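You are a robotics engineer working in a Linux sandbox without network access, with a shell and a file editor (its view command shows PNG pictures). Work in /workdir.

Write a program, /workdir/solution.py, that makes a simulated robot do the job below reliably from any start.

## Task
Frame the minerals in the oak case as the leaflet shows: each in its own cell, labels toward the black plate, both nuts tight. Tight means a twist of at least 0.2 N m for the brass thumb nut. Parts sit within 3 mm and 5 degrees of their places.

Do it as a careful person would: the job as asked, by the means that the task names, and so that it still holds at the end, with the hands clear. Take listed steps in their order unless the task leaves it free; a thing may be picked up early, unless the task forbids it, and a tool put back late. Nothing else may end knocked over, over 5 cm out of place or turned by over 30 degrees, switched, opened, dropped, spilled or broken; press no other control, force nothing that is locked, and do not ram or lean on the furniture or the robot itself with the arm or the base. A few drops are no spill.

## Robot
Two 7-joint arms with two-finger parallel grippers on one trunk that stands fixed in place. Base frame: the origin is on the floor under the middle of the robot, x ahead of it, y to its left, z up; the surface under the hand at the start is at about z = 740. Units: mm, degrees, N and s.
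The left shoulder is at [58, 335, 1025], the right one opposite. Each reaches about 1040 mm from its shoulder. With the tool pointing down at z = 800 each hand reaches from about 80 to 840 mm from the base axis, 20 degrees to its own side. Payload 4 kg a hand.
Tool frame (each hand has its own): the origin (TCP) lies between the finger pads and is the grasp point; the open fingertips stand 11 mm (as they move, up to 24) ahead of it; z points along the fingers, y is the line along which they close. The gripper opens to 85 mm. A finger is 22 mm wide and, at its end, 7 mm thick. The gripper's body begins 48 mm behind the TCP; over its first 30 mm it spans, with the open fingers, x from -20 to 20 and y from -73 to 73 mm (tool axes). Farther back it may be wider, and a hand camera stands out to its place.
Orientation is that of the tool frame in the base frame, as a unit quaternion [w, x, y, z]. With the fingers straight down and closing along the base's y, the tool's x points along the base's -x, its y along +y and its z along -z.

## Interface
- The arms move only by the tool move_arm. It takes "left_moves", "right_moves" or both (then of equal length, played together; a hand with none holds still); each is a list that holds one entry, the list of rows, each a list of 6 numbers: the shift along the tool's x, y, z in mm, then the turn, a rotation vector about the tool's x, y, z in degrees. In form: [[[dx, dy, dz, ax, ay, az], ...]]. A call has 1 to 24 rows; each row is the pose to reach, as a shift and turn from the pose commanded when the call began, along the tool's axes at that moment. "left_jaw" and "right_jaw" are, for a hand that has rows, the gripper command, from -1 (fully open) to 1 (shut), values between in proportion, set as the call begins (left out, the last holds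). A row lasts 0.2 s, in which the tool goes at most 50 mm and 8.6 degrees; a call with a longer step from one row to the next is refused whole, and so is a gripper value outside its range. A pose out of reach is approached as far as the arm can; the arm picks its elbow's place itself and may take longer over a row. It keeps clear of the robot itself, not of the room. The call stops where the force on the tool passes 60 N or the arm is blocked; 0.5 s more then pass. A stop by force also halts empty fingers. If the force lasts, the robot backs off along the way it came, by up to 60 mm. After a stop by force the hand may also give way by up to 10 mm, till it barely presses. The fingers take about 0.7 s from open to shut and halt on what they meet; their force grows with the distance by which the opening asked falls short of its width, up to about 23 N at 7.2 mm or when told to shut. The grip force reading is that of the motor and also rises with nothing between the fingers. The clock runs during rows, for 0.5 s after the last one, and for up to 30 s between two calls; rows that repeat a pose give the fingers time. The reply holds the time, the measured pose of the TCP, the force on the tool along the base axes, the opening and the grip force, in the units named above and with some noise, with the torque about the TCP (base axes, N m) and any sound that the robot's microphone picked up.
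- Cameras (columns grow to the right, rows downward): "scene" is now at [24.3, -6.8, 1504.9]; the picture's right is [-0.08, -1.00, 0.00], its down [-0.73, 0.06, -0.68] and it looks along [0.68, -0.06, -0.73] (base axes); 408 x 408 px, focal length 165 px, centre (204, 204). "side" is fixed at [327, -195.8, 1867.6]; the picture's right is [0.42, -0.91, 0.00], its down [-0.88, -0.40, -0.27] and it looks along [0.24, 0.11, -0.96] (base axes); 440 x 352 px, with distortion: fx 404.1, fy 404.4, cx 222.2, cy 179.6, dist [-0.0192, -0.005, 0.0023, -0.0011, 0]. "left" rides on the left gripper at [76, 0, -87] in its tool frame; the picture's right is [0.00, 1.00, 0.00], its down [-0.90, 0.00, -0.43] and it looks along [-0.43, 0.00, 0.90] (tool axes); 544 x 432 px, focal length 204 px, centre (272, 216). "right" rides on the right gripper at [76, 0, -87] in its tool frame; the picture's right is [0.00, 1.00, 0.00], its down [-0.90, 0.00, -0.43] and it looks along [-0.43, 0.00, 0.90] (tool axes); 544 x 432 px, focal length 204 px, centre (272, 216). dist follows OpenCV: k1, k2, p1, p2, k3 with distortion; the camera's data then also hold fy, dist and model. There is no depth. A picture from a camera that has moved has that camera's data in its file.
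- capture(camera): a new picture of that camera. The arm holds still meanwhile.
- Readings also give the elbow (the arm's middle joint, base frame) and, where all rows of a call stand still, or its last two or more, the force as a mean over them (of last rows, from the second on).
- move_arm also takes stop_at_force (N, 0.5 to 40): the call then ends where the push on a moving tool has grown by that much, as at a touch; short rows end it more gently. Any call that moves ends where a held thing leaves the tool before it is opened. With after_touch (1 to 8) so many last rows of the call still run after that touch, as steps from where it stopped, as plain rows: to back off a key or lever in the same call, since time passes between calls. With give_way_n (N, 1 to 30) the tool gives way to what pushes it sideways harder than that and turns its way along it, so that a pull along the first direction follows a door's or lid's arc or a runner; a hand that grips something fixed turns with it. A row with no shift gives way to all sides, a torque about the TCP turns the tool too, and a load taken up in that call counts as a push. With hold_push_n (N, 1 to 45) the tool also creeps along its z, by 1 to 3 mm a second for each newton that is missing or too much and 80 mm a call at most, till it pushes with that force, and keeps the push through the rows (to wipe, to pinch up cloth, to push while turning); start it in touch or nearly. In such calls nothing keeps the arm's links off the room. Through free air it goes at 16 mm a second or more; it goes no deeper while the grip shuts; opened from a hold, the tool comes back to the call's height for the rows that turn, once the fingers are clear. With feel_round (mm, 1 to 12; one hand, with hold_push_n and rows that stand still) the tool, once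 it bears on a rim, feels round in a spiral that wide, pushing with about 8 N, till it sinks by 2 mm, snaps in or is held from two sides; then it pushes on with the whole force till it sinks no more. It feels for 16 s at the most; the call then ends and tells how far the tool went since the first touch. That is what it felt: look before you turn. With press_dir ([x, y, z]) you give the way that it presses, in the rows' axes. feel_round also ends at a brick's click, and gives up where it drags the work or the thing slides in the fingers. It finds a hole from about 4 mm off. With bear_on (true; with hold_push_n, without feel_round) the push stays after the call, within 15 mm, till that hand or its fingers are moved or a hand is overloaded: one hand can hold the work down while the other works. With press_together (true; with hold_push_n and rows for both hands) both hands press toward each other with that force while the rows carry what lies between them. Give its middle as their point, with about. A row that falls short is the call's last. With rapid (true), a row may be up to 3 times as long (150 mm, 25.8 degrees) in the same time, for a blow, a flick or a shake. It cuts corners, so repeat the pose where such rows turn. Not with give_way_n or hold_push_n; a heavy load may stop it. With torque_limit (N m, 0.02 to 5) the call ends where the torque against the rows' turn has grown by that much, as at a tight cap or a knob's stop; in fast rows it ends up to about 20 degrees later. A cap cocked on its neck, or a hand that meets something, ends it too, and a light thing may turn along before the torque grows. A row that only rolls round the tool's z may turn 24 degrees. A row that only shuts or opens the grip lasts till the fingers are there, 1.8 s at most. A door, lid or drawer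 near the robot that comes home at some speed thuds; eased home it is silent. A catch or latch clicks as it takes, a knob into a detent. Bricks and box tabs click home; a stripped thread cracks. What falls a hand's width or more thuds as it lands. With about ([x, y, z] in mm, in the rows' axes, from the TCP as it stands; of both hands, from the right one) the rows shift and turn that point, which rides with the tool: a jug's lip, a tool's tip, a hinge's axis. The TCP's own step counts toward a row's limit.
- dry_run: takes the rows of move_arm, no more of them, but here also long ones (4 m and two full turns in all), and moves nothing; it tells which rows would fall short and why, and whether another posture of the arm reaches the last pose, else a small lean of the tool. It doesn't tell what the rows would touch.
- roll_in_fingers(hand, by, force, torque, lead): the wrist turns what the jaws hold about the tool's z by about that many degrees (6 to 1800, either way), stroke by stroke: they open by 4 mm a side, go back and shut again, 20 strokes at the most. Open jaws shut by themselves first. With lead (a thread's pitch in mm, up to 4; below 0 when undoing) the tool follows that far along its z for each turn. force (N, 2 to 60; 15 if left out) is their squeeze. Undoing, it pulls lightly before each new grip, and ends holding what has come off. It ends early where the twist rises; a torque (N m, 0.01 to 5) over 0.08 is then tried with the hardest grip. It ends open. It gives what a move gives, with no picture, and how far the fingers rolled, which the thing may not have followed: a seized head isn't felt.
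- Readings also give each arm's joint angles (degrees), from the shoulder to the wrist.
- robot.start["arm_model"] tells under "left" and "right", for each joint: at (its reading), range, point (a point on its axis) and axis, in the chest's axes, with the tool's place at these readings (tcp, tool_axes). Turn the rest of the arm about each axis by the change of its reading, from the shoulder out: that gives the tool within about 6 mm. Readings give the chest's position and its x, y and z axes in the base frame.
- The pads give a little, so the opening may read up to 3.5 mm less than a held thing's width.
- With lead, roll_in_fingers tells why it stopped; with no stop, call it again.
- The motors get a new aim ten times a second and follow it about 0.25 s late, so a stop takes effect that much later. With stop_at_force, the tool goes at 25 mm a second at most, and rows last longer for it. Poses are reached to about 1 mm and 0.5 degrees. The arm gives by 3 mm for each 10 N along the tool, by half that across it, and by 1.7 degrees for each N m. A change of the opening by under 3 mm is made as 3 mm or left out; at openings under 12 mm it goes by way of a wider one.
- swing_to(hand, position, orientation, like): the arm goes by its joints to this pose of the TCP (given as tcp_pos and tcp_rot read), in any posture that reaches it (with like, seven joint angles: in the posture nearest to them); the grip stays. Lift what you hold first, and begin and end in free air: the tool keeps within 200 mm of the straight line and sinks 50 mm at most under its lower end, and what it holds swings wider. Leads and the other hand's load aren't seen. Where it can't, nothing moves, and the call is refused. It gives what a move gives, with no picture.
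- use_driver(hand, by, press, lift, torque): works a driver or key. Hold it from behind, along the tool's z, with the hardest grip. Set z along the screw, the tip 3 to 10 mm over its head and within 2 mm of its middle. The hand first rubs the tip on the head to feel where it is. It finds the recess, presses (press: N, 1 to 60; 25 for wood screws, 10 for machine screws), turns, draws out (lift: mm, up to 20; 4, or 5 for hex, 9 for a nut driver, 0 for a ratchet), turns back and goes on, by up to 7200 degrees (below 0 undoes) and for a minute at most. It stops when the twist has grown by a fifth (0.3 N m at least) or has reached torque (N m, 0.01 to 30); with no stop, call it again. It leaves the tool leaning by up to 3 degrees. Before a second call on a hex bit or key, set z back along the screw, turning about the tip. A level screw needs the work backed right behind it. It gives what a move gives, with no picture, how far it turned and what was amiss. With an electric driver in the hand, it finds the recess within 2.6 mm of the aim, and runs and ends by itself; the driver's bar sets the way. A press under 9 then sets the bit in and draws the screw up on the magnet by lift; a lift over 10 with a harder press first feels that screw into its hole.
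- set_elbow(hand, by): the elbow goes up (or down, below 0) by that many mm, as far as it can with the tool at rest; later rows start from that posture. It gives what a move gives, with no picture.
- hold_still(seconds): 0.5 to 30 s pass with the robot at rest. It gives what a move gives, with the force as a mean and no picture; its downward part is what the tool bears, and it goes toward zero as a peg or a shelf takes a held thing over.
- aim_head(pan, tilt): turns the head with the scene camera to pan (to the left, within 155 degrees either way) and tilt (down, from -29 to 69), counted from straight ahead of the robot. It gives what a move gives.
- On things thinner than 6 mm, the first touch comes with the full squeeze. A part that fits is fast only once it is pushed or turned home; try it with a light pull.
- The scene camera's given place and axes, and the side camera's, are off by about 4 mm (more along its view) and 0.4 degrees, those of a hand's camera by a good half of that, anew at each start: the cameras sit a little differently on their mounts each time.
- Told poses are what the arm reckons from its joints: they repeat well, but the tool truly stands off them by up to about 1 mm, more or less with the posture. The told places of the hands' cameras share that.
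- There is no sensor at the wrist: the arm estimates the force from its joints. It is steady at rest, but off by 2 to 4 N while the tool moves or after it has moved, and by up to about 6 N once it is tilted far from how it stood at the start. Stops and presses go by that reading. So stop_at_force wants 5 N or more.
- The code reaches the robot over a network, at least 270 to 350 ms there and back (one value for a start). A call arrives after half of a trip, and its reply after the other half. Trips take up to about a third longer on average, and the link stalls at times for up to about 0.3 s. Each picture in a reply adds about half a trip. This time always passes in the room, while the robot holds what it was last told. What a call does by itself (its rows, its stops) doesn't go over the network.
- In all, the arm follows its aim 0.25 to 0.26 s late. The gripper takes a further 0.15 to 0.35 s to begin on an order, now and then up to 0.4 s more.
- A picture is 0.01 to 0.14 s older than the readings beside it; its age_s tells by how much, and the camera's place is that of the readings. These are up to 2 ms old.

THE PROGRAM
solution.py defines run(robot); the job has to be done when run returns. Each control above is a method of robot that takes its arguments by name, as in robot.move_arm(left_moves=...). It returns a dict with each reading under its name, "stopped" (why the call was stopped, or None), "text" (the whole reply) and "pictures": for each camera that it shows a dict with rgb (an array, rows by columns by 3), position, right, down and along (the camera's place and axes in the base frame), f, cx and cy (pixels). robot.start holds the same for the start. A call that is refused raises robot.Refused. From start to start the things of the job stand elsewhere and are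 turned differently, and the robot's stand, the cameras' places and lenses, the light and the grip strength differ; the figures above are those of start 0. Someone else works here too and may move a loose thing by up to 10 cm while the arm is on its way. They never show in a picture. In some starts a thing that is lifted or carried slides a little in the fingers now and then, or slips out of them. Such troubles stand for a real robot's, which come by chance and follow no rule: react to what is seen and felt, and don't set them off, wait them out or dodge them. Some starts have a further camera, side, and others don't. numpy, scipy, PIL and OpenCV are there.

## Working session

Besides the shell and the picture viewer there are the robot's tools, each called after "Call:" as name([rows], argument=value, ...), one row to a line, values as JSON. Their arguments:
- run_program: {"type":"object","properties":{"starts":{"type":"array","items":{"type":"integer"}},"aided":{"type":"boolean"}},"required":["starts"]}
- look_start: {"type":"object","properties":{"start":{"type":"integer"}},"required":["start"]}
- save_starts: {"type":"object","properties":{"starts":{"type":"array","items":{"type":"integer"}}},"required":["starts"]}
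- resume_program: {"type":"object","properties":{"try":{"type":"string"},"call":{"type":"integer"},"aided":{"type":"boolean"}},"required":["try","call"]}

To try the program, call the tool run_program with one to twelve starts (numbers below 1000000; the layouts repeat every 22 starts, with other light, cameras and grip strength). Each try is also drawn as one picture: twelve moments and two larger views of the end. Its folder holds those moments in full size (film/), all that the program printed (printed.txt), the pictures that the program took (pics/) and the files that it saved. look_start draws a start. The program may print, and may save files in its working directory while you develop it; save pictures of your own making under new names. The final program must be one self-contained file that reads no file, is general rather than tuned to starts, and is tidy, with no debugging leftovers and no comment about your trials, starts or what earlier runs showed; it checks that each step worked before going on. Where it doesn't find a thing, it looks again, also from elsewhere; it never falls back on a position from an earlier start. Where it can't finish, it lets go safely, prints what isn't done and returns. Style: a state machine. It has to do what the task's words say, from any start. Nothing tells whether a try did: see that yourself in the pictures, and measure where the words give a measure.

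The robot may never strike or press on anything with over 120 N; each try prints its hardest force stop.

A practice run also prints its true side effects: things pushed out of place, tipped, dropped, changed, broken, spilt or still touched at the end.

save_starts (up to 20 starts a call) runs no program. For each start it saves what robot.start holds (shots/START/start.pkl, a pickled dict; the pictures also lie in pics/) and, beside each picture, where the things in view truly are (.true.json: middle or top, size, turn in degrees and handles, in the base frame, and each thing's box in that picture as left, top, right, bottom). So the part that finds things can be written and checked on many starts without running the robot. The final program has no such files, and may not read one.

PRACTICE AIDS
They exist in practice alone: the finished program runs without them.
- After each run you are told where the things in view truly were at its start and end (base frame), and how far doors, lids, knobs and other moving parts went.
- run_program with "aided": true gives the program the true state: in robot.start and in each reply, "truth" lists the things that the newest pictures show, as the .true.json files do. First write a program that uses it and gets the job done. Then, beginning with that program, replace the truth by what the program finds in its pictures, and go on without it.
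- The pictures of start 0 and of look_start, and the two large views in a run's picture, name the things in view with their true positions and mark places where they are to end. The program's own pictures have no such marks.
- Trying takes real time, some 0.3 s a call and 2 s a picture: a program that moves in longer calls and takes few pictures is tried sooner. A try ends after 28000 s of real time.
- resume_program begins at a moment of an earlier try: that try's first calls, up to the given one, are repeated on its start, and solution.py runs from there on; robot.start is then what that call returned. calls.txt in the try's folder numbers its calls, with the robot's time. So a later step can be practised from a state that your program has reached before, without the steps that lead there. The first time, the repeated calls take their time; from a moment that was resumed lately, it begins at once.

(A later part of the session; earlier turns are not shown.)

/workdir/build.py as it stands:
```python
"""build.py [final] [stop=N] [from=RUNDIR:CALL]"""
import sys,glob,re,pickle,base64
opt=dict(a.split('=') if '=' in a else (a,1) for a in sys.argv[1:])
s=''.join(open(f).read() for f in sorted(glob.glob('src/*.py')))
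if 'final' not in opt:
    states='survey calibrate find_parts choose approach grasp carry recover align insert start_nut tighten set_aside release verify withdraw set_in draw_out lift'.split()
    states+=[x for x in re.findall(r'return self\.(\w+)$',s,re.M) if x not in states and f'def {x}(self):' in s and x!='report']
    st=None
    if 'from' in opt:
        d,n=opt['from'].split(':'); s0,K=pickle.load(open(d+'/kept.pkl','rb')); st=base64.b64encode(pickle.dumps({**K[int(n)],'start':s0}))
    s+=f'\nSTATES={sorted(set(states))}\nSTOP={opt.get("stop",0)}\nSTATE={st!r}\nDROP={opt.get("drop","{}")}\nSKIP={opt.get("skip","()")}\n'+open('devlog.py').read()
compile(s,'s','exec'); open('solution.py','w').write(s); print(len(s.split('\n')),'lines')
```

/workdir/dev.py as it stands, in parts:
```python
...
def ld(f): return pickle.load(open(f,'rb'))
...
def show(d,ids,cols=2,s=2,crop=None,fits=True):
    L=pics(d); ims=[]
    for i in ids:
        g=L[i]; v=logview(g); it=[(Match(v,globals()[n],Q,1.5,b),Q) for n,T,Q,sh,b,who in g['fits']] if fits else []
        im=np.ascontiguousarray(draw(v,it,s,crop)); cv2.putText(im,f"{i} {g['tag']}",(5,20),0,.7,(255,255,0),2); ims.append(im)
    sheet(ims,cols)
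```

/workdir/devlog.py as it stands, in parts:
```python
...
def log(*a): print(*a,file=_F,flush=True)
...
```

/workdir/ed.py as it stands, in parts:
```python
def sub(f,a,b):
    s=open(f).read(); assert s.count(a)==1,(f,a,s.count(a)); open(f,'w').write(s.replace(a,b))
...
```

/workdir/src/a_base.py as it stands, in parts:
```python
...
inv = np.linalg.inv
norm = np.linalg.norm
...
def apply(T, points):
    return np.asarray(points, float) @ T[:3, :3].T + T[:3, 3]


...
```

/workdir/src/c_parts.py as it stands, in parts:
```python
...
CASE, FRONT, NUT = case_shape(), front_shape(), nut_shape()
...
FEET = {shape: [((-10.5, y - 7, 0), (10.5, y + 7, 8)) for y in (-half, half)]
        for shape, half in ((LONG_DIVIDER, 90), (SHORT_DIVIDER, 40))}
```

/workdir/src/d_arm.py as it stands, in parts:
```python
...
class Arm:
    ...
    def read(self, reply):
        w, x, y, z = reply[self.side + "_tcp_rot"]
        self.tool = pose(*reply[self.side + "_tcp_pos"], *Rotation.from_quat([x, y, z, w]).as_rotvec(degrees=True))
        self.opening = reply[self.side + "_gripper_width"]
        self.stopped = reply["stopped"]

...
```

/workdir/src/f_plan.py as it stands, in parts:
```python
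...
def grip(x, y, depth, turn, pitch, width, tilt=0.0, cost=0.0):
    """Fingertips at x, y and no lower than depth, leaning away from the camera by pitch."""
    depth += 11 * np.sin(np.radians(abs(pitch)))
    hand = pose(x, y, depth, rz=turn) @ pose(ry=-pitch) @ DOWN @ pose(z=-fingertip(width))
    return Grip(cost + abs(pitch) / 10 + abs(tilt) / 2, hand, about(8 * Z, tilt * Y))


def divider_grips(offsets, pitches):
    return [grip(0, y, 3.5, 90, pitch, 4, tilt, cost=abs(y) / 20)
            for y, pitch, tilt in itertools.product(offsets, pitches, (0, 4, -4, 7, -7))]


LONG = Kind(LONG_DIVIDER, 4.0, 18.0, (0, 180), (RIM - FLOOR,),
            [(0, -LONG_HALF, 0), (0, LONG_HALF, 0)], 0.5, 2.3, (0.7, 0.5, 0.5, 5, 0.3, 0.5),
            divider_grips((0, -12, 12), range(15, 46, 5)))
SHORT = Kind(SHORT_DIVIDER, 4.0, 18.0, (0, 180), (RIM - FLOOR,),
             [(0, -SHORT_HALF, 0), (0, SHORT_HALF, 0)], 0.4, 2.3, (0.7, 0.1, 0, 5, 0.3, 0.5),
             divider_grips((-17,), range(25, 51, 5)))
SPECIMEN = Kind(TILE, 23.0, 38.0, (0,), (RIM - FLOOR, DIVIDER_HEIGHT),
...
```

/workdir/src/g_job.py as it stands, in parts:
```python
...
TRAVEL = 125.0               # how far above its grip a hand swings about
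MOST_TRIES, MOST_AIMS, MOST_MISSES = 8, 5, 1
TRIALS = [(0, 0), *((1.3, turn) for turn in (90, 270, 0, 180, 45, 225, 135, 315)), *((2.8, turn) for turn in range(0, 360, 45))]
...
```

```bash
cd /workdir && cat dev.py ed.py lg.py st.py tplan.py truth.py; ls runs | tail -30; ls shots; df -h /workdir | tail -1
```

```text
import pickle,glob,json,os
from PIL import Image
for _f in ('a_base.py','b_edges.py','c_parts.py','d_arm.py','e_find.py'):
    if os.path.exists('src/'+_f): exec(compile(open('src/'+_f).read(),_f,'exec'))
campose=camera_pose
a=np.radians(25.48)
NOM=np.eye(4); NOM[:3,:3]=np.c_[[0,1,0],[-np.cos(a),0,-np.sin(a)],[-np.sin(a),0,np.cos(a)]]
NOMS={'left':pose(75.2,.7,-88.1)@NOM,'right':pose(75.0,.4,-87.0)@NOM}
def mkview(p,side,w=85.1,fix=np.zeros(6)):
    v=View(p,campose(p)@inv(NOMS[side]),NOMS[side]@pose(*fix),w); v.side=side; return v
def logview(g,mount=None):
    v=View(dict(rgb=g['rgb'],f=204.3,cx=272,cy=216),g['tool'],g['mount'] if mount is None else mount,g['w']); v.side=g['side']; return v
def loadpic(f):
    p=json.load(open(f[:-4]+'.json')); p['rgb']=np.array(Image.open(f).convert('RGB')); return p
def draw(view,items,s=3,crop=None):
    im=cv2.resize(view.rgb,None,fx=s,fy=s,interpolation=cv2.INTER_CUBIC).clip(0,255).astype(np.uint8)
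    for m,T in items:
        if not len(m.points): continue
        r=m.misses(T); uv=view.project(apply(T,m.points))
        for q,e in zip(uv,r):
            cv2.circle(im,tuple(np.round(((q+.5)*s-.5)*8).astype(int)),8,(0,255,0) if abs(e)<.7 else (255,0,0),-1,cv2.LINE_AA,3)
    if crop: im=im[crop[1]*s:crop[3]*s,crop[0]*s:crop[2]*s]
    return im
def sheet(ims,cols,out='v/a.png'):
    h=max(i.shape[0] for i in ims); w=max(i.shape[1] for i in ims)
    W=np.zeros((h*((len(ims)+cols-1)//cols),w*cols,3),np.uint8)
    for k,i in enumerate(ims): W[h*(k//cols):h*(k//cols)+i.shape[0],w*(k%cols):w*(k%cols)+i.shape[1]]=i
    cv2.imwrite(out,W[...,::-1])
def ld(f): return pickle.load(open(f,'rb'))
np.set_printoptions(suppress=True,precision=2,linewidth=200)
def pics(d):
    L=ld(d+'/log.pkl')
    for g in L: g['rgb']=cv2.imdecode(g['rgb'],1)
    return L
def show(d,ids,cols=2,s=2,crop=None,fits=True):
    L=pics(d); ims=[]
    for i in ids:
        g=L[i]; v=logview(g); it=[(Match(v,globals()[n],Q,1.5,b),Q) for n,T,Q,sh,b,who in g['fits']] if fits else []
        im=np.ascontiguousarray(draw(v,it,s,crop)); cv2.putText(im,f"{i} {g['tag']}",(5,20),0,.7,(255,255,0),2); ims.append(im)
    sheet(ims,cols)
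def sub(f,a,b):
    s=open(f).read(); assert s.count(a)==1,(f,a,s.count(a)); open(f,'w').write(s.replace(a,b))
def between(f,a,b,new):
    s=open(f).read(); i=s.index(a); j=s.index(b,i); open(f,'w').write(s[:i]+new+s[j:])
A,B,C,D,E,F,G=['src/'+n+'.py' for n in 'a_base b_edges c_parts d_arm e_find f_plan g_job'.split()]
"""lg.py RUN [from-regex] [n] : compact log"""
import sys,re
L=open(f'runs/{sys.argv[1]}/log.txt').read().split('\n')
a=0
if len(sys.argv)>2:
    pat=sys.argv[2]; k=1
    if '@' in pat: pat,k=pat.split('@'); k=int(k)
    a=[i for i,l in enumerate(L) if re.search(pat,l)][k-1]
n=int(sys.argv[3]) if len(sys.argv)>3 else 60
only=sys.argv[4] if len(sys.argv)>4 else None
for l in L[a:a+n]:
    if only and not re.search(only,l): continue
    l=re.sub(r'\[\s*(-?\d+\s+){6}-?\d+\]','',l)
    l=re.sub(r'(\d\.\d)\d',r'\1',l) if 'share' not in l else re.sub(r'(?<!share )(?<![\d.])(-?\d+\.\d)\d',r'\1',l)
    l=re.sub(r'\s+',' ',l).replace('[ ','[').replace(' ]',']').replace('. ',' ').replace('.]',']').replace('-0 ','0 ').replace('-0]','0]')
    print(l[:230])
import re,sys,glob
for r in sys.argv[1:]:
  for f in sorted(glob.glob(f'runs/{r}*/log.txt')):
    print('==',f.split('/')[1]); 
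    for blk in open(f).read().split('  PLAN ')[1:]:
        h=blk.split('\n')[0]; name=h.split(' aside')[0]; pitch=re.search(r'pitch (\S+)',h)[1]
        w=re.findall(r'jaws<grasp.* w (\S+) (\S+)',blk); ih=re.findall(r'inhand \[([^\]]*)\]',blk); rel=re.findall(r'sits_right.*share (\S+) n \d+ d \[([^\]]*)\]',blk)
        f1=lambda s:' '.join(f'{float(x):.1f}' for x in s.split())
        st=[l.split()[0] for l in blk.split('\n') if re.match(r'[a-z_]+ .*\[\d+s\]$',l)]
        odd=[s for s in st if s not in 'approach grasp lift carry align insert set_in release verify choose start_nut tighten withdraw'.split()]
        print(name[:5],name.split()[-1][0],'p'+pitch,'w',w and w[0][0],'ih',ih and f1(ih[0]),'|T',blk.count('TOUCH'),'S',blk.count('settle<'),'| v',rel and rel[-1][0],rel and f1(' '.join(rel[-1][1].split()[:3])),*odd)
exec(open('dev.py').read()); exec(open('src/f_plan.py').read())
from truth import truth
import sys,time,types
names=['amethyst','pyrite','malachite','rose','jasper','lapis','calcite','obsidian']
for s in (map(int,sys.argv[1:]) if sys.argv[1:] else range(22)):
    T=truth(s); st=ld(f'shots/{s}/start.pkl'); t0=time.time()
    arms=[Arm(types.SimpleNamespace(start=st),x) for x in ('left','right')]
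    get=lambda n:[pose(t['centre'][0],t['centre'][1],749,rz=t['yaw']+90) for t in T if t['name'].startswith(n)]
    C=get('oak spec')[0]
    parts=[[LONG,get('long')[0],pose(z=FLOOR)]]+[[SHORT,P,pose(y=y,z=FLOOR,rz=90)] for P,y in zip(sorted(get('short'),key=lambda P:P[1,3]),SLOT_YS)]
    parts+=[[SPECIMEN,get(n)[0],pose(31 if i<4 else -31,93-62*(i%4),FLOOR)] for i,n in enumerate(names)]
    parts+=[[GLAZED,get('glazed')[0],pose(z=RIM)]]+[[THUMB_NUT,P,pose(y=y,z=60)] for P,y in zip(get('brass'),(136,-136))]
    out=[]; area=cv2.convexHull(np.float32([p[1][:2,3] for p in parts]))[:,0]; fixed=[(p[1],[((-18,-100 if p[0] is LONG else -50,0),(18,100 if p[0] is LONG else 50,7))]) for p in parts[:4]]
    for p in parts:
        k=p[0]; obs=[(C,CASE.boxes)]+[(q[1],q[0].shape.boxes) for q in parts if q is not p]
        G=k.grips[:1] if k is THUMB_NUT else k.grips
        def d(pl):
            H=pl.grip.hand; tipp=apply(H,(0,0,fingertip(k.width)))
            pitch=np.degrees(np.arcsin(H[2,0])); turn=yaw_of(pl.place@H)-yaw_of(C)
            sl=min(pl.arm.chain.slack(pl.start@pl.grip.tilt@H),pl.arm.chain.slack(raised(pl.place@H,60)))
            return f"{pl.arm.side[0].upper()}{turn:.0f}/{pitch:.0f}"+(f"y{tipp[1]:.0f}" if abs(tipp[1])>1 else '')+(f't{abs(np.degrees(pl.grip.tilt[0,2])):.0f}' if abs(pl.grip.tilt[0,2])>.01 else '')+(f"s{sl:.0f}" if sl<30 else '')
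        pl=best_plan(arms,k,G,p[1],C@p[2],749,obs)
        if pl: out.append(d(pl))
        else:
            best=None
            sp=free_spots(area,749,obs+fixed+[(C,[((-74,-148,0),(74,148,46))])])
            for x,y in sp:
                S=pose(x,y,749,rz=yaw_of(C))
                b=best_plan(arms,k,G,S,C@p[2],749,obs); a=b and best_plan(arms,k,k.grips,p[1],S,749,obs)
                if a and (best is None or a.cost+b.cost<best[0]): best=(a.cost+b.cost,a,b,S)
            out.append(f'[{len(sp)} {d(best[1])} {apply(inv(C),best[3][:3,3])[:2].round()} {d(best[2])}]' if best else 'NONE%d'%len(sp))
        p[1]=C@p[2]
    print(s,' '.join(out).replace('-0','0'),round(time.time()-t0,1))
import json,glob
def truth(s):
    T=[]
    for f in sorted(glob.glob(f'shots/{s}/pics/*.true.json')):
        for t in json.load(open(f))['things']:
            if not any(u['name']==t['name'] and u['centre']==t['centre'] for u in T): T.append(t)
    return T
017_start2
018_start2
019_start2
020_start2
021_start2
022_start2
023_start2
024_start2
025_start2
026_start2
027_start110
027_start112
027_start118
027_start119
027_start120
027_start123
027_start128
027_start131
028_start0
029_start0
030_start0
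030_start3
031_start0
031_start3
032_start1
032_start2
032_start3
032_start4
032_start5
032_start6
0
1
10
11
12
13
14
15
16
17
18
19
2
20
21
22
23
24
25
3
4
44
45
5
6
7
8
9
/dev/vda        252G  2.3G   79G   3% /
```

View /workdir/start0/pics/000_right.png

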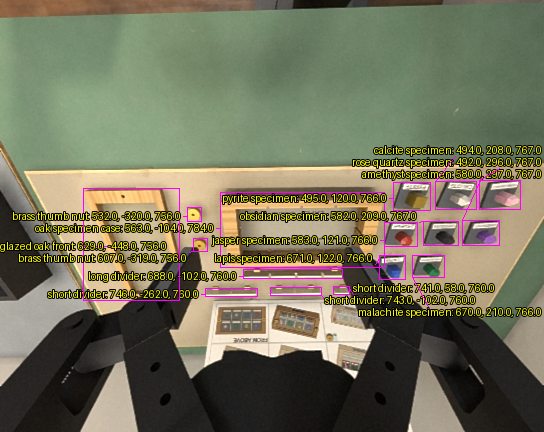

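```bash
cd /workdir && ls runs/032_start1 runs/032_start1/film; diff old/src_032/f_plan.py src/f_plan.py; cat > /tmp/e.py <<'E'
from ed import *
sub('tplan.py',"fixed=[(p[1],[((-18,-100 if p[0] is LONG else -50,0),(18,100 if p[0] is LONG else 50,7))]) for p in parts[:4]]","fixed=[(p[1],FEET[p[0].shape]) for p in parts[:4]]")
sub('tplan.py',"obs=[(C,CASE.boxes)]+","obs=[(C,CASE.boxes)]+fixed+")
sub(F,'''def divider_grips(offsets, pitches):
    return [grip(0, y, 3.5, 90, pitch, 4, tilt, cost=abs(y) / 20)
            for y, pitch, tilt in itertools.product(offsets, pitches, (0, 4, -4, 7, -7))]
''','''def divider_grips(spots, pitches):
    """Deep grips near the middle come first."""
    return [grip(0, y, depth, 90, pitch, 4, tilt, cost=abs(y) / 20 + depth)
            for (y, depth), pitch, tilt in itertools.product(spots, pitches, (0, 4, -4, 7, -7))]
''')
sub(F,"divider_grips((0, -12, 12), range(15, 46, 5))","divider_grips(((0, 3.5), (-12, 3.5), (12, 3.5), (0, 8)), range(15, 46, 5))")
sub(F,"divider_grips((-17,), range(25, 51, 5))","divider_grips(((-17, 3.5), (-18, 8), (-26, 9.6)), range(25, 51, 5))")
E
python /tmp/e.py 2>&1 || PYTHONPATH=. python /tmp/e.py; python tplan.py
```

```text
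runs/032_start1:
calls.txt
film
film.png
kept.pkl
log.pkl
log.txt
pics
printed.txt
solution.py

runs/032_start1/film:
00_0s.png
01_25s.png
02_51s.png
03_75s.png
04_99s.png
05_129s.png
06_194s.png
07_230s.png
08_274s.png
09_329s.png
10_411s.png
11_480s.png
26c26
<     return [grip(0, y, 8, 90, pitch, 4, tilt, cost=abs(y) / 20)
---
>     return [grip(0, y, 3.5, 90, pitch, 4, tilt, cost=abs(y) / 20)
35c35
<              divider_grips((-26, -18), range(25, 51, 5)))
---
>              divider_grips((-17,), range(25, 51, 5)))
38c38
<                 [grip(STONE_X, 0, TILE_HEIGHT + 4, turn, pitch, 22, cost=turn / 90)
---
>                 [grip(STONE_X, 0, TILE_HEIGHT + 2.5, turn, pitch, 22, cost=turn / 90)
0 R90/15 R0/25y-17 R0/25y-17 L0/25y-17 L0/0 R0/0 L0/10 [23 L0/0 [-53. 197.] R0/0] L0/0 L0/0 L0/0 L0/10 R90/20 R0/0 R0/0 1.5
1 R90/15 R0/25y-17 R0/25y-17 L0/25y-17 L0/0 L0/0 L0/0 L0/5 L0/0 L0/0 L0/0 L0/0 R90/20 R0/0 R0/0 0.2
2 L-90/20 L0/40y-18t7s9 L0/35y-17s10 L0/25y-17s17 L0/0 L0/0 L0/0 L0/5 L0/0 L0/0 L0/0 L0/0 R90/20 [182 L-45/10 [-64. 313.] L0/0] R0/0 5.3
3 R90/15 R0/25y-17s30 L0/30y-17 L0/25y-17 L0/0 L0/0 L0/0 L0/10 L0/0 L0/0 L0/0 L0/0 R90/20 R0/0 R0/0 0.2
4 R90/15 R0/25y-17 R0/25y-17 L0/25y-17 L0/0 R0/0 L0/10 R0/10s24 L0/0 L0/0 R0/0 R0/10 R90/20 R0/0 R0/0 0.3
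5 R90/15 R0/25y-17 R0/25y-17 L0/25y-17 L0/0 L0/0 L0/0 L0/10 L0/0 L0/0 L0/0 L0/0 R90/20 R0/0 R0/0 0.2
6 R90/15 R0/25y-17 R0/25y-17 L0/25y-17s16 L0/0 R0/0 L0/10 [21 L0/0 [-48. 191.] R0/0] L0/0 L0/0 L0/0 L0/10 R90/20 R0/0 R0/0 1.4
7 R90/15 R0/25y-17 L0/30y-17 L0/25y-17 L0/0 R0/0 L0/0 L0/10 L0/0 L0/0 L0/0 L0/5 R90/20 R0/0 R0/0 0.2
8 R90/15 R0/25y-17 R0/25y-17 R0/35y-17t4s11 L0/0 L0/0 L0/10 L0/10 L0/0 L0/10 L0/0 L0/0 R90/20 [186 L0/10 [-58. 214.] L0/0] R0/0 5.2
9 R90/20 R0/25y-17s17 R0/35y-17s12 L0/25y-17t4s15 L0/0 L0/0 L0/10 L0/10s18 L0/0 L0/0 L0/0 L0/5 R90/20 R0/0s16 R0/0 0.2
10 L-90/15 L0/35y-17s9 L0/25y-17 L0/25y-17 L0/0 L0/0 L0/0 L0/0 L0/0 L0/0 L0/0 L0/0 R90/20 [190 L-45/10 [-66. 290.] L0/0] R0/0 5.7
11 R90/15 R0/25y-17s13 L0/30y-17 L0/25y-17 L0/0 R0/0 L0/5 L0/10s24 L0/0 L0/0 L0/0 L0/5 R90/20 R0/0 R0/0 0.3
12 R90/15 R0/25y-17 R0/25y-17 L0/25y-17s13 L0/0 R0/0 L0/5 L0/10s24 L0/0 L0/0 L0/0 L0/5 R90/20 R0/0 R0/0 0.2
13 R90/15 R0/25y-17s27 R0/25y-17 R0/35y-17s19 L0/10 R0/0 L0/25 [19 L0/0 [-56. 202.] R0/0] L0/0 L0/10 R0/5 R0/20 R90/20 R0/0 R0/0 1.1
14 R90/15 R0/25y-17s23 R0/25y-17s20 L0/25y-17 L0/0 R0/0 L0/10 L0/10s15 L0/0 L0/0 L0/0 L0/10 R90/20 R0/0 R0/0 0.2
15 R90/15 R0/25y-17 R0/25y-17 L0/25y-17 L0/0 L0/0 L0/0 L0/10 L0/0 L0/0 L0/0 L0/0 R90/20 R0/0 R0/0 0.3
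16 R90/15 R0/25y-17 R0/25y-17 R0/35y-17s22 L0/0 L0/0 L0/5 L0/10 L0/0 L0/5 L0/0 L0/0 R90/20 R0/0s27 R0/0 0.2
17 R90/15 R0/25y-17s24 R0/25y-17s26 L0/30y-17s11 L0/0 R0/0 L0/15 [26 L0/0 [-47. 192.] R0/0] L0/0 L0/0 L0/5 L0/15 R90/20 R0/0 R0/0 1.3
18 R90/15 R0/25y-17 R0/25y-17 R0/25y-17 L0/0 R0/0 L0/5 L0/10 L0/0 L0/0 L0/0 L0/5 R90/20 R0/0 R0/0 0.2
19 R90/15 R0/25y-17s23 R0/25y-17 L0/30y-17s24 L0/0 R0/0 L0/20 R0/10s18 L0/0 L0/0 R0/0 R0/15 R90/20 R0/0 R0/0 0.2
20 L-90/15 R0/25y-17s15 L0/25y-17 L0/25y-17 L0/0 L0/0 L0/0 L0/0 L0/0 L0/0 L0/0 L0/0 R90/20 R0/0s12 R0/0 0.3
21 R90/15 R0/25y-17 R0/25y-17 R0/35y-17s11 L0/0 R0/0 L0/15 [20 L0/0 [-57. 202.] R0/0] L0/0 L0/5 L0/5 L0/15 R90/20 R0/0 R0/0 1.1
```

```bash
cd /workdir && sed -i 's/MOST_TRIES, MOST_AIMS, MOST_MISSES = 8, 5, 1/MOST_TRIES, MOST_AIMS, MOST_MISSES = 8, 5, 3/' src/g_job.py && python build.py stop=13
```

```text
1431 lines
```

Call:
run_program(starts=[1,2], aided=true)

```text
start 1: the program ran to its end; ended at 824 s after 393 calls; force stops 0; side effects: none; picture: runs/033_start1/film.png
truly, at the start (base frame, mm): oak specimen case middle [546.0, -33.0, 784.0], turned -92.0 degrees; long divider middle [671.0, -37.0, 760.0], turned -92.0 degrees; short divider middle [731.0, 121.0, 760.0], turned -92.0 degrees; short divider middle [726.0, -39.0, 760.0], turned -92.0 degrees; short divider middle [721.0, -199.0, 760.0], turned -92.0 degrees; amethyst specimen middle [581.0, 367.0, 767.0], turned -89.0 degrees; pyrite specimen middle [488.0, 194.0, 766.0], turned -96.0 degrees; malachite specimen middle [667.0, 276.0, 766.0], turned -90.0 degrees; rose quartz specimen middle [494.0, 370.0, 767.0], turned -87.0 degrees; jasper specimen middle [576.0, 191.0, 766.0], turned -94.0 degrees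; lapis specimen middle [664.0, 188.0, 766.0], turned -88.0 degrees; calcite specimen middle [491.0, 282.0, 767.0], turned -97.0 degrees; obsidian specimen middle [579.0, 279.0, 767.0], turned -91.0 degrees; glazed oak front middle [595.0, -380.0, 756.0], turned -2.0 degrees; brass thumb nut middle [504.0, -247.0, 756.0], turned -92.0 degrees; brass thumb nut middle [579.0, -249.0, 756.0], turned -92.0 degrees
truly, at the end (base frame, mm): oak specimen case middle [546.0, -34.0, 784.0], turned -92.0 degrees; long divider middle [671.0, -36.0, 760.0], turned -92.0 degrees; short divider middle [547.0, 29.0, 766.0], turned -2.0 degrees; short divider middle [546.0, -34.0, 766.0], turned 178.0 degrees; short divider middle [544.0, -95.0, 766.0], turned 178.0 degrees; amethyst specimen middle [581.0, 58.0, 773.0], turned -92.0 degrees; pyrite specimen middle [578.0, -4.0, 772.0], turned -91.0 degrees; malachite specimen middle [577.0, -66.0, 772.0], turned -92.0 degrees; rose quartz specimen middle [574.0, -128.0, 773.0], turned -92.0 degrees; jasper specimen middle [519.0, 60.0, 772.0], turned -91.0 degrees; lapis specimen middle [516.0, -2.0, 772.0], turned -92.0 degrees; calcite specimen middle [515.0, -64.0, 773.0], turned -92.0 degrees; obsidian specimen middle [512.0, -126.0, 773.0], turned -92.0 degrees; glazed oak front middle [546.0, -33.0, 802.0], turned 88.0 degrees; brass thumb nut middle [504.0, -247.0, 756.0], turned -92.0 degrees; brass thumb nut middle [579.0, -249.0, 756.0], turned -92.0 degrees
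The long divider slipped out of the fingers.
Not done: thumb nut, thumb nut
calls 393, pictures 107, 1256 s real, tries [1, 1, 1, 1, 1, 1, 1, 1, 1, 1, 2, 1, 1, 0, 0] surveys 1

start 2: the program ran to its end; ended at 878 s after 397 calls; force stops 0; side effects: none; picture: runs/033_start2/film.png
truly, at the start (base frame, mm): oak specimen case middle [641.0, 111.0, 784.0], turned -81.0 degrees; long divider middle [764.0, 131.0, 760.0], turned -81.0 degrees; short divider middle [793.0, 297.0, 760.0], turned -81.0 degrees; short divider middle [818.0, 139.0, 760.0], turned -81.0 degrees; short divider middle [843.0, -19.0, 760.0], turned -81.0 degrees; amethyst specimen middle [601.0, 511.0, 767.0], turned -78.0 degrees; pyrite specimen middle [541.0, 323.0, 766.0], turned -85.0 degrees; malachite specimen middle [701.0, 438.0, 766.0], turned -79.0 degrees; rose quartz specimen middle [514.0, 497.0, 767.0], turned -76.0 degrees; jasper specimen middle [628.0, 337.0, 766.0], turned -83.0 degrees; lapis specimen middle [715.0, 351.0, 766.0], turned -77.0 degrees; calcite specimen middle [527.0, 410.0, 767.0], turned -86.0 degrees; obsidian specimen middle [614.0, 424.0, 767.0], turned -80.0 degrees; glazed oak front middle [754.0, -220.0, 756.0], turned 9.0 degrees; brass thumb nut middle [640.0, -107.0, 756.0], turned -81.0 degrees; brass thumb nut middle [714.0, -95.0, 756.0], turned -81.0 degrees
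truly, at the end (base frame, mm): oak specimen case middle [641.0, 111.0, 784.0], turned -81.0 degrees; long divider middle [641.0, 111.0, 766.0], turned -81.0 degrees; short divider middle [631.0, 173.0, 766.0], turned 9.0 degrees; short divider middle [641.0, 111.0, 766.0], turned 9.0 degrees; short divider middle [650.0, 50.0, 766.0], turned 9.0 degrees; amethyst specimen middle [658.0, 207.0, 773.0], turned -81.0 degrees; pyrite specimen middle [666.0, 146.0, 772.0], turned -80.0 degrees; malachite specimen middle [676.0, 85.0, 772.0], turned -81.0 degrees; rose quartz specimen middle [686.0, 24.0, 773.0], turned -81.0 degrees; jasper specimen middle [596.0, 198.0, 772.0], turned -80.0 degrees; lapis specimen middle [606.0, 137.0, 772.0], turned -81.0 degrees; calcite specimen middle [615.0, 75.0, 773.0], turned -81.0 degrees; obsidian specimen middle [625.0, 14.0, 773.0], turned -81.0 degrees; glazed oak front middle [640.0, 111.0, 802.0], turned 99.0 degrees; brass thumb nut middle [640.0, -107.0, 756.0], turned -81.0 degrees; brass thumb nut middle [714.0, -95.0, 756.0], turned -81.0 degrees
Not done: thumb nut, thumb nut
calls 397, pictures 112, 1355 s real, tries [1, 1, 1, 1, 1, 1, 1, 1, 2, 1, 1, 1, 1, 0, 0] surveys 2
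```

```bash
cd /workdir; python st.py 033; python lg.py 033_start1 '^grasp' 16; grep -n -B8 -A1 '^recover' runs/032_start1/log.txt runs/032_start2/log.txt runs/031_start0/log.txt | sed -E 's/\[ *(-?[0-9]+ +){6}-?[0-9]+\]//; s/ +/ /g' | cut -c1-220
```

```text
== 033_start1
long  r p15 w 3.9 ih [] |T 0 S 0 | v [] [] recover
short r p25 w 3.9 ih 0.2 -0.1 -0.9 -0.0 0.0 0.1 |T 1 S 4 | v 1.00 -0.2 0.0 -0.0
short r p25 w 3.9 ih 0.2 -0.9 -1.5 -3.5 0.0 0.1 |T 2 S 1 | v 1.00 -0.3 -0.0 -0.0
short l p25 w 3.9 ih -0.0 0.1 -0.9 -0.5 0.0 0.0 |T 0 S 3 | v 1.00 0.4 0.0 0.2
ameth l p0 w 19.9 ih -0.1 0.1 -0.2 0.1 0.1 0.7 |T 0 S 3 | v 1.00 0.9 -0.1 0.1
pyrit l p0 w 22.4 ih -0.6 -0.2 -0.5 0.1 0.3 -0.2 |T 0 S 4 | v 0.97 0.1 -0.3 0.1
malac l p0 w 24.4 ih -0.1 0.1 -0.3 -0.0 0.0 -0.6 |T 0 S 3 | v 1.00 0.7 -0.3 0.0
rose  l p5 w 20.4 ih 0.4 0.3 -0.0 0.0 -0.1 -1.9 |T 0 S 2 | v 1.00 -0.1 -0.8 0.2
jaspe l p0 w 23.5 ih 0.2 0.2 -0.9 0.1 0.3 0.3 |T 0 S 2 | v 1.00 0.5 -0.2 0.2
lapis l p0 w 20.7 ih -0.5 0.2 -0.1 0.1 0.2 0.9 |T 0 S 3 | v 1.00 0.2 0.2 0.1
calci l p0 w 19.9 ih 0.0 0.6 0.0 0.0 0.0 0.2 |T 2 S 2 | v [] [] draw_out set_aside
calci l p0 w 19.9 ih -0.1 0.6 -0.1 0.0 0.1 -0.1 |T 0 S 2 | v 1.00 0.3 -0.3 0.2
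obsid l p0 w 22.1 ih -0.4 0.6 -0.3 0.1 0.2 -0.1 |T 0 S 3 | v 1.00 0.1 -0.9 0.2
glaze r p20 w 14.0 ih 0.6 0.5 -0.2 0.4 0.3 0.2 |T 0 S 2 | v 0.99 -0.3 1.1 -0.4
== 033_start2
long  l p20 w 3.9 ih -0.1 0.1 -0.6 -0.2 -0.0 0.1 |T 0 S 2 | v 1.00 -0.2 -0.5 0.2
short l p40 w 3.9 ih -0.0 -2.2 -1.8 -3.9 0.0 0.2 |T 0 S 3 | v 1.00 -0.3 0.0 0.0
short l p35 w 3.9 ih -0.1 -0.3 0.7 -0.1 -0.0 0.1 |T 0 S 2 | v 1.00 -0.0 0.0 0.0
short l p25 w 3.9 ih -0.1 -0.3 0.6 0.6 -0.0 0.1 |T 0 S 1 | v 1.00 -0.5 -0.0 0.0
ameth l p0 w 19.9 ih -0.1 0.1 -0.3 0.1 0.1 0.7 |T 0 S 3 | v 1.00 0.5 -0.6 0.1
pyrit l p0 w 22.4 ih -0.2 -0.1 0.6 0.0 0.2 -0.2 |T 1 S 3 | v 1.00 -0.2 -0.4 0.1
malac l p0 w 24.4 ih 0.0 0.0 0.1 0.0 0.1 0.2 |T 0 S 3 | v 1.00 -0.3 0.0 0.1
rose  l p5 w 20.4 ih 0.2 0.3 0.6 0.1 0.0 -3.6 |T 0 S 2 | v 1.00 -0.1 -0.5 -0.1
jaspe l p0 w [] ih [] |T 0 S 0 | v [] [] survey find_parts
jaspe l p0 w 23.5 ih 0.3 0.4 -0.7 -0.1 0.4 -0.2 |T 0 S 3 | v 1.00 -0.5 -0.2 0.2
lapis l p0 w 20.7 ih 0.3 0.3 -0.1 0.1 0.3 1.3 |T 0 S 2 | v 1.00 0.7 -0.4 0.0
calci l p0 w 19.9 ih 0.0 0.7 0.9 -0.0 -0.1 -0.1 |T 0 S 3 | v 1.00 0.0 -0.4 0.2
obsid l p0 w 22.1 ih -0.2 0.5 0.2 -0.0 0.3 0.1 |T 0 S 3 | v 1.00 -0.1 -0.3 0.2
glaze r p20 w 14.0 ih -0.2 1.0 -3.1 0.1 1.9 0.4 |T 0 S 2 | v 0.99 -0.6 0.2 -0.7
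grasp long divider [217s]
 #49 grasp r 165.8 [671 -44.4 778] [11.6 -12.2 87.5] F [-1.7 0.7 2.2] w 17.9 0.1 
 #50 jaws<grasp r 168.5 [671.2 -44.4 778.3] [11.6 -12.2 87.5] F [-1.6 0.7 2.2] w 3.9 40.3 
lift long divider [224s]
 #51 lift r 170.5 [671.2 -44.3 803.6] [11.6 -12.2 87.5] F [-2.3 0.7 1.2] w 3.9 40.3 
carry long divider [229s]
 #52 carry r 172.0 [671.9 -43.3 861.7] [11.6 -12.2 87.6] F [-0.8 1.1 2.1] w 0.0 35.5 stopped in row 4 (right hand): the held thing left the tool 
recover long divider [233s]
 #53 rise<recover r 173.6 [671.6 -43.3 908.6] [11.6 -12.2 87.6] F [-1.1 0.5 0] w 0.0 35.8 
 #54 jaws<recover r 176.3 [671.6 -43.4 908.5] [11.6 -12.2 87.6] F [-1.1 0.5 0] w 85.1 0.1 
 #55 go<look_round<recover r 181.3 [614.2 57 908.9] [-12.9 -22.8 -58] F [-0.5 -0.1 -0.1] w 85.1 0.1 
 #57 go<look_round<recover r 184.8 [502.5 -38.8 908.2] [0.1 -25 1.2] F [-1.4 1.2 0.2] w 85.1 0.1 
 #59 go<look_round<recover r 187.6 [636.6 -54.7 908.5] [5.7 -24.6 25.4] F [-2.1 -0.4 1.1] w 85.1 0.1 
 #61 go<look_round<recover r 190.3 [565 -167.9 909] [11.5 -23.2 50.4] F [-1 2 -0.5] w 85.1 0.0 
 #63 go<look_round<recover r 193.8 [711.1 -139.8 908.1] [24 -16.4 109] F [-3.8 0.4 3.4] w 85.1 0.1 
choose long divider [260s]
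runs/032_start1/log.txt-178- pic42 approach SHORT_DIVIDER share 1.00 n 96 d [0.09 0.33 0. 0. 0. 0.07] at [730.78 120.57 748.36 178.2 ]
runs/032_start1/log.txt-179-grasp short divider [447s]
runs/032_start1/log.txt-180- #128 grasp l 324.4 [732.2 149.2 783.1] [-20.2 -19.4 -90.1] F [-0.5 1.4 2.4] w 17.6 0.0 
runs/032_start1/log.txt-181- #129 jaws<grasp l 326.8 [732.1 149.2 783.1] [-20.2 -19.4 -90.1] F [-0.5 1.4 2.1] w 3.9 39.4 
runs/032_start1/log.txt-182-lift short divider [451s]
runs/032_start1/log.txt-183- #130 lift l 328.8 [731.7 149.2 808.7] [-20.1 -19.4 -90.1] F [-2.1 1.7 -1.4] w 3.9 40.0 
runs/032_start1/log.txt-184-carry short divider [453s]
runs/032_start1/log.txt-185- #131 carry l 330.5 [731.7 149.1 865.9] [-20.1 -19.3 -90.1] F [ 0.1 0.2 -1. ] w 0.0 5.4 
runs/032_start1/log.txt:186:recover short divider [456s]
runs/032_start1/log.txt-187- #132 rise<recover l 331.5 [731.5 148.9 876.6] [-20.1 -19.3 -90.1] F [-1.5 -0.1 0.3] w 0.0 35.7 stopped in row 1 (left hand): the held thing left the tool 
--
runs/032_start2/log.txt-101- pic27 best SHORT_DIVIDER share 1.00 n 108 d [-0.03 0.53 0. 0. 0. -0.07] at [843.18 -18.28 748.59 8.98]
runs/032_start2/log.txt-102- #77 approach l 220.1 [834.5 13.8 821.5] [-23. -38.1 -79.7] F [-0.2 0.9 1.1] w 17.9 0.0 
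runs/032_start2/log.txt-103- pic28 approach SHORT_DIVIDER share 1.00 n 93 d [-0.02 -0.05 0. 0. 0. -0.03] at [843.17 -18.33 748.59 8.95]
runs/032_start2/log.txt-104-grasp short divider [291s]
runs/032_start2/log.txt-105- #79 grasp l 223.2 [834.6 14.1 781.9] [-23. -38.1 -79.7] F [ 1.3 1. -0.5] w 17.9 0.1 
runs/032_start2/log.txt-106- #80 jaws<grasp l 225.4 [834.4 13.9 782.2] [-23. -38.1 -79.7] F [ 0.6 0.7 -0.2] w 3.9 18.5 
runs/032_start2/log.txt-107-lift short divider [299s]
runs/032_start2/log.txt-108- #81 lift l 227.6 [834.9 13.4 807.1] [-23. -37.9 -79.8] F [-0.4 0.5 0.4] w 0.0 17.8 stopped in row 6 (left hand): the held thing left the tool 
runs/032_start2/log.txt:109:recover short divider [303s]
runs/032_start2/log.txt-110- #82 rise<recover l 229.2 [835.3 13.9 837.3] [-23. -37.9 -79.8] F [-0.1 -0.1 0.2] w 0.0 17.9 
--
runs/032_start2/log.txt-198- pic47 approach SHORT_DIVIDER share 1.00 n 104 d [ 0.35 -0.44 0. 0. 0. -0.34] at [818.08 139.14 748.59 9.05]
runs/032_start2/log.txt-199-grasp short divider [543s]
runs/032_start2/log.txt-200- #138 grasp l 396.4 [813. 170.5 782.5] [-24.6 -29.2 -77.9] F [ 1.6 -0.4 0.1] w 17.9 0.2 
runs/032_start2/log.txt-201- #139 jaws<grasp l 398.6 [813. 170.6 782.7] [-24.6 -29.2 -78. ] F [ 1.5 -0.5 0.1] w 3.9 18.6 
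runs/032_start2/log.txt-202-lift short divider [550s]
runs/032_start2/log.txt-203- #140 lift l 400.9 [813.1 170.8 808. ] [-24.6 -29.2 -77.9] F [ 0.1 -0.5 -0.8] w 3.9 17.6 
runs/032_start2/log.txt-204-carry short divider [555s]
runs/032_start2/log.txt-205- #141 carry l 402.6 [812.8 170.9 865.9] [-24.6 -29.1 -78.1] F [1.7 1.8 0.7] w 0.0 17.6 stopped in row 4 (left hand): the held thing left the tool 
runs/032_start2/log.txt:206:recover short divider [558s]
runs/032_start2/log.txt-207- #142 rise<recover l 404.2 [794.4 170.3 908.1] [-24.6 -29.2 -77.9] F [1.5 1. 1. ] w 0.0 17.9 
--
runs/031_start0/log.txt-349- #246 grasp l 579.1 [669.2 210.3 786.8] [ 0.2 -9.6 2.6] F [-0.8 -0.4 2.2] w 38.1 0.0 
runs/031_start0/log.txt-350- #247 jaws<grasp l 581.6 [669.3 210. 787.3] [ 0.6 -9.8 2.5] F [ 0.1 -0.9 2.1] w 24.4 22.5 
runs/031_start0/log.txt-351-lift malachite [909s]
runs/031_start0/log.txt-352- #248 lift l 583.7 [669.3 210.3 812.4] [ 0.7 -9.8 2.5] F [-0.1 -0.9 1.5] w 24.4 22.3 
runs/031_start0/log.txt-353- pic82 see_part TILE share 0.62 n 34 d [ 1.32 0.94 -0.06 -0.03 -0.09 -4.12] inhand [ 1.3 0.94 -0.67 -0.03 -0.09 -4.12] seat [ 79.64 345.56 18.75 0.39 -0.05 -2.39] TRUE tilt 0 foot 19 yaw 5
runs/031_start0/log.txt-354-carry malachite [914s]
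runs/031_start0/log.txt-355- #250 carry l 585.9 [669.3 210.9 871.4] [ 0.6 -9.8 2.6] F [ 0.4 -0.6 0. ] w 24.4 22.9 
runs/031_start0/log.txt-356- #251 carry l 588.5 [629.3 25.2 874.3] [ 0.3 -10.1 4.1] F [-0.4 1.1 2.1] w 0.0 18.1 stopped in row 9 (left hand): the held thing left the tool 
runs/031_start0/log.txt:357:recover malachite [923s]
runs/031_start0/log.txt-358- #252 rise<recover l 590.1 [629.2 25.3 908.9] [ 0.2 -10.1 4.1] F [ 0.7 -0.5 0.7] w 0.0 18.5 
```

```bash
cd /workdir && python lg.py 033_start1 '^grasp calcite' 42; python -c "import cv2; print(cv2.__version__, cv2.createLineSegmentDetector())"; cat > /tmp/t.py <<'E'
exec(open('dev.py').read())
import sys
# true in-hand drift of held parts, from truth
for r in sorted(glob.glob('runs/03[1-3]*')):
    L=ld(r+'/log.pkl'); out=[]
    for i,g in enumerate(L):
        st,name=g['tag'].split(' ',1)
        if st in('align',) and g['truth']:
            T=[t for t in g['truth'] if name[:4] in t['name'] and name.split()[-1][:4] in t['name']]
            if not T: continue
            t=min(T,key=lambda t:norm(t['centre']-g['tool'][:3,3]))
            if not out or out[-1][0]!=i-1: out.append((i,name[:4],apply(inv(g['tool']),t['centre']).round().astype(int),t.get('tilt')))
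    print(r,' '.join(f'{n}{p}{t}'.replace(' ',',').replace(',,',',').replace('[,','[') for i,n,p,t in out))
E
python /tmp/t.py
```

```text
grasp calcite [974s]
 #299 grasp l 642.6 [494.2 281.4 782.9] [-0.2 0.2 -6.9] F [-1.1 -1 3] w 38.4 0.0 
 #300 jaws<grasp l 645.0 [494.2 281.4 783] [-0.2 0.2 -6.9] F [-1.2 -1.1 2.8] w 19.9 43.6 
lift calcite [979s]
 pic86 see_part TILE share 0.79 n 34 d [-0.0 0.5 -0.0 0.0 0.0 0.2] inhand [0.0 0.5 0.0 0.0 0.0 0.2] seat [-34.3 345.0 -6.0 -0.1 0.1 -4.8] TRUE tilt 0 foot -6 yaw -0
 #302 lift l 647.5 [494.9 281.1 808.5] [-0.2 0.1 -6.9] F [-1.8 -0.7 -0.8] w 19.9 43.9 
carry calcite [985s]
 #303 carry l 649.2 [494.3 281.3 866] [-0.2 0.2 -6.8] F [-2.9 -0.4 -1.4] w 19.9 43.8 
 #304 carry l 653.2 [516.1 -64.1 873.6] [-0.2 -0.3 -2.4] F [-1.8 -0.7 0.9] w 19.9 43.4 
align calcite [995s]
 pic87 refit_case CASE share 0.96 n 573 d [-0.2 0.1 -0.0 0 0 -0.0] at [545.6 -33.4 748.2 -1.8]
 #306 align l 655.5 [517.7 -64 834.3] [0.2 0.1 -1.9] F [-0.4 0.9 0.4] w 19.9 43.9 
 pic88 refit_case CASE share 0.95 n 431 d [0.3 -0.0 -0.0 0 0 -0.0] at [545.9 -33.4 748.2 -1.8]
set_in calcite [999s]
 #308 settle<feel_past<<genexpr> l 658.5 [518.1 -64.3 832.7] [-0.3 0.1 -1.8] F [-1 -0.8 0.4] w 19.9 43.5 
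 #309 feel_past<<genexpr><set_in l 660.9 [518.3 -64.3 820.7] [-0.2 0.1 -1.8] F [-1 -0.3 0.6] w 19.9 44.4 
 #310 settle<feel_past<<genexpr> l 663.3 [518.3 -64.6 814.9] [0.1 0.2 -1.9] F [-0.9 1.2 1.4] w 19.9 43.8 
 #311 feel_past<<genexpr><set_in l 666.0 [518.2 -64.3 803.6] [0 0.1 -2.2] F [-0.7 -1.3 1.2] w 19.9 44.1 
 #312 set_in l 667.6 [517.6 -64.1 800.5] [0.1 0.3 -2.4] F [-3 -1.8 -0.6] w 19.9 43.8 stopped in row 4 (left hand): TOUCH 
draw_out calcite [1021s]
 #313 draw_out l 671.3 [517.4 -63.5 866.8] [0 0.2 -2.4] F [-0.4 -1 -2.8] w 19.9 44.2 
carry calcite [1026s]
 #314 carry l 675.3 [492.6 280 868.9] [0.2 -0.2 -6.7] F [-1.1 -3.5 -1.1] w 19.9 43.5 
set_aside calcite [1031s]
 #315 set_aside l 677.2 [494.2 281.2 801] [-0.2 -0.1 -7.2] F [-1.4 -1.1 1.8] w 19.9 43.9 
 #316 set_aside l 679.0 [494.3 280.6 794] [-0.3 -0.1 -7.1] F [-1.6 0.1 0.4] w 19.9 43.9 stopped in row 5 (left hand): TOUCH 
release calcite [1035s]
 #317 jaws<release l 681.2 [494 280.6 793.9] [-0.3 -0.1 -7.2] F [-1.8 0 0.6] w 28.3 0.0 
 #318 rise<release l 682.9 [494.4 280.8 823.8] [-0.3 -0.2 -7.2] F [-1.3 0.3 -1.2] w 28.3 0.0 
 #319 rise<release l 684.7 [494.6 280.5 908.9] [-0.3 -0.1 -7.2] F [-0.7 -0.7 -0.4] w 28.3 0.0 
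choose calcite [1041s]
 PLAN calcite left aside False cost -0.1 tip [4 0 10.5] pitch 0 tilt 0 yaw pick -7 put -2 slack 292 123
approach calcite [1041s]
 #320 swing<approach l 685.8 [494.6 281.1 907.4] [0.2 -0.1 -6.7] F [-2.3 -0.8 -0.6] w 28.3 0.1 
 #321 jaws<approach l 688.0 [494.8 281.2 907.5] [0.1 -0.1 -6.7] F [-2.2 -0.5 -0.7] w 38.4 0.0 
 pic89 best TILE share 0.80 n 123 d [-0.6 0.0 0 0 0 0.5] at [489.6 281.8 748.3 -6.2]
 #323 approach l 690.4 [492.6 281.6 823.4] [0 0.1 -6.2] F [-0.8 -1.9 1.2] w 38.4 0.0 
 pic90 approach TILE share 0.90 n 66 d [-0.3 0.0 0 0 0 -0.0] at [489.2 281.9 748.3 -6.2]
grasp calcite [1049s]
 #325 grasp l 693.6 [493.3 281.5 782.8] [0.1 0.1 -6.2] F [-1.4 -1.1 -0.1] w 38.4 0.0 
 #326 jaws<grasp l 696.0 [493.3 281.5 783.1] [0.1 0.1 -6.2] F [-1.5 -1.1 0] w 19.9 43.5 
lift calcite [1055s]
4.12.0 < cv2.LineSegmentDetector 0x7ff728f58c10>
runs/031_start0 long[0,-1,24]0 shor[15,0,34]0 shor[15,0,34]0 shor[15,1,34]0 amet[-3,0,18]1 pyri[-4,1,21]1
runs/031_start3 long[0,-1,25]1 shor[16,0,33]0 shor[16,0,33]1 shor[16,-1,32]3 shor[14,-2,37]1 shor[14,-1,36]1 shor[16,-1,34]1 shor[16,-2,34]1 shor[16,-1,33]3
runs/032_start1 long[1,0,23]1 shor[16,0,33]0 shor[16,0,33]0
runs/032_start2 long[0,-1,24]0 shor[11,0,39]0 shor[15,0,33]0
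runs/032_start3 long[1,-1,25]0 shor[16,0,33]0 shor[14,-1,35]0 shor[15,-1,34]0 amet[-4,-2,17]0 pyri[-3,-1,19]1 mala[-4,-2,19]1 rose[-3,-2,19]1 jasp[-5,-1,19]1 lapi[-4,-1,18]0 calc[-4,-2,18]1 obsi[-3,-2,18]1 glaz[0,66,27]0 thum[0,0,21]0 thum[-1,0,20]0
runs/032_start4 long[-1,0,24]0 shor[16,1,32]0 shor[16,0,33]0 shor[15,0,33]0 amet[-4,1,17]1 pyri[-3,0,19]0 mala[-3,0,19]0 mala[-4,0,19]1 rose[-3,1,20]0 jasp[-4,0,19]1 lapi[-4,0,19]1 calc[-4,0,18]0 calc[-3,0,18]0 calc[-4,0,17]0 calc[-4,0,18]1 obsi[-3,0,20]0 glaz[-1,67,26]0 thum[-1,0,22]1 thum[-1,1,21]0
runs/032_start5 long[0,0,23]0 shor[17,0,33]1 shor[17,0,33]0 shor[15,0,34]0 shor[16,0,33]2 amet[-3,0,17]0 pyri[-4,0,20]0 mala[-4,1,19]1 rose[-3,-1,20]0 jasp[-4,0,19]1 lapi[-3,0,19]0 calc[-4,0,19]0 obsi[-3,0,19]0 glaz[-1,67,26]1 thum[0,0,20]1 thum[0,0,20]1
runs/032_start6 long[0,0,24]1 shor[16,0,33]0 shor[16,0,34]0 shor[15,1,33]0 amet[-4,1,17]1 pyri[-3,1,20]1 mala[-4,1,20]0 rose[-3,1,18]0 jasp[-4,1,18]0 lapi[-4,0,18]0 calc[-4,1,17]1 obsi[-4,0,19]0 glaz[0,67,27]0 thum[1,0,21]0 thum[0,0,21]0
runs/033_start1 shor[16,0,29]0 shor[15,0,31]2 shor[16,0,29]0 amet[-4,0,16]0 pyri[-4,0,17]0 mala[-4,0,17]0 rose[-2,0,17]0 jasp[-4,-1,17]1 lapi[-4,0,16]0 calc[-2,0,23]12 calc[-4,-1,16]0 obsi[-3,0,16]0 glaz[0,67,26]0
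runs/033_start2 long[1,0,21]0 shor[9,0,41]4 shor[15,0,33]0 shor[16,1,28]0 amet[-3,0,16]0 pyri[-4,0,17]0 mala[-3,0,17]0 rose[-2,0,16]1 jasp[-3,0,18]1 lapi[-3,0,17]0 calc[-3,0,15]0 obsi[-4,0,17]0 glaz[-1,66,29]2
```

```bash
cd /workdir && cat > /tmp/t.py <<'E'
exec(open('dev.py').read())
L=ld('runs/033_start1/log.pkl'); ids=[i for i,g in enumerate(L) if g['tag'].startswith('recover')]; print(ids)
print(L[ids[0]]['truth'][:3])
show('runs/033_start1',ids+[87],3,1,fits=False)
E
python /tmp/t.py
```

```text
[22, 23, 24, 25, 26]
[{'name': 'oak specimen case', 'centre': [546.0, -33.0, 784.0], 'size': [296.0, 148.0, 71.0], 'yaw': -92.0, 'tilt': 0, 'foot_top_z': [749.0, 820.0]}, {'name': 'long divider', 'centre': [672.0, -37.0, 764.0], 'size': [251.0, 4.0, 22.0], 'yaw': -92.0, 'tilt': 9, 'foot_top_z': [749.0, 779.0]}, {'name': 'short divider', 'centre': [731.0, 121.0, 760.0], 'size': [127.0, 4.0, 22.0], 'yaw': -92.0, 'tilt': 0, 'foot_top_z': [749.0, 771.0]}]
```

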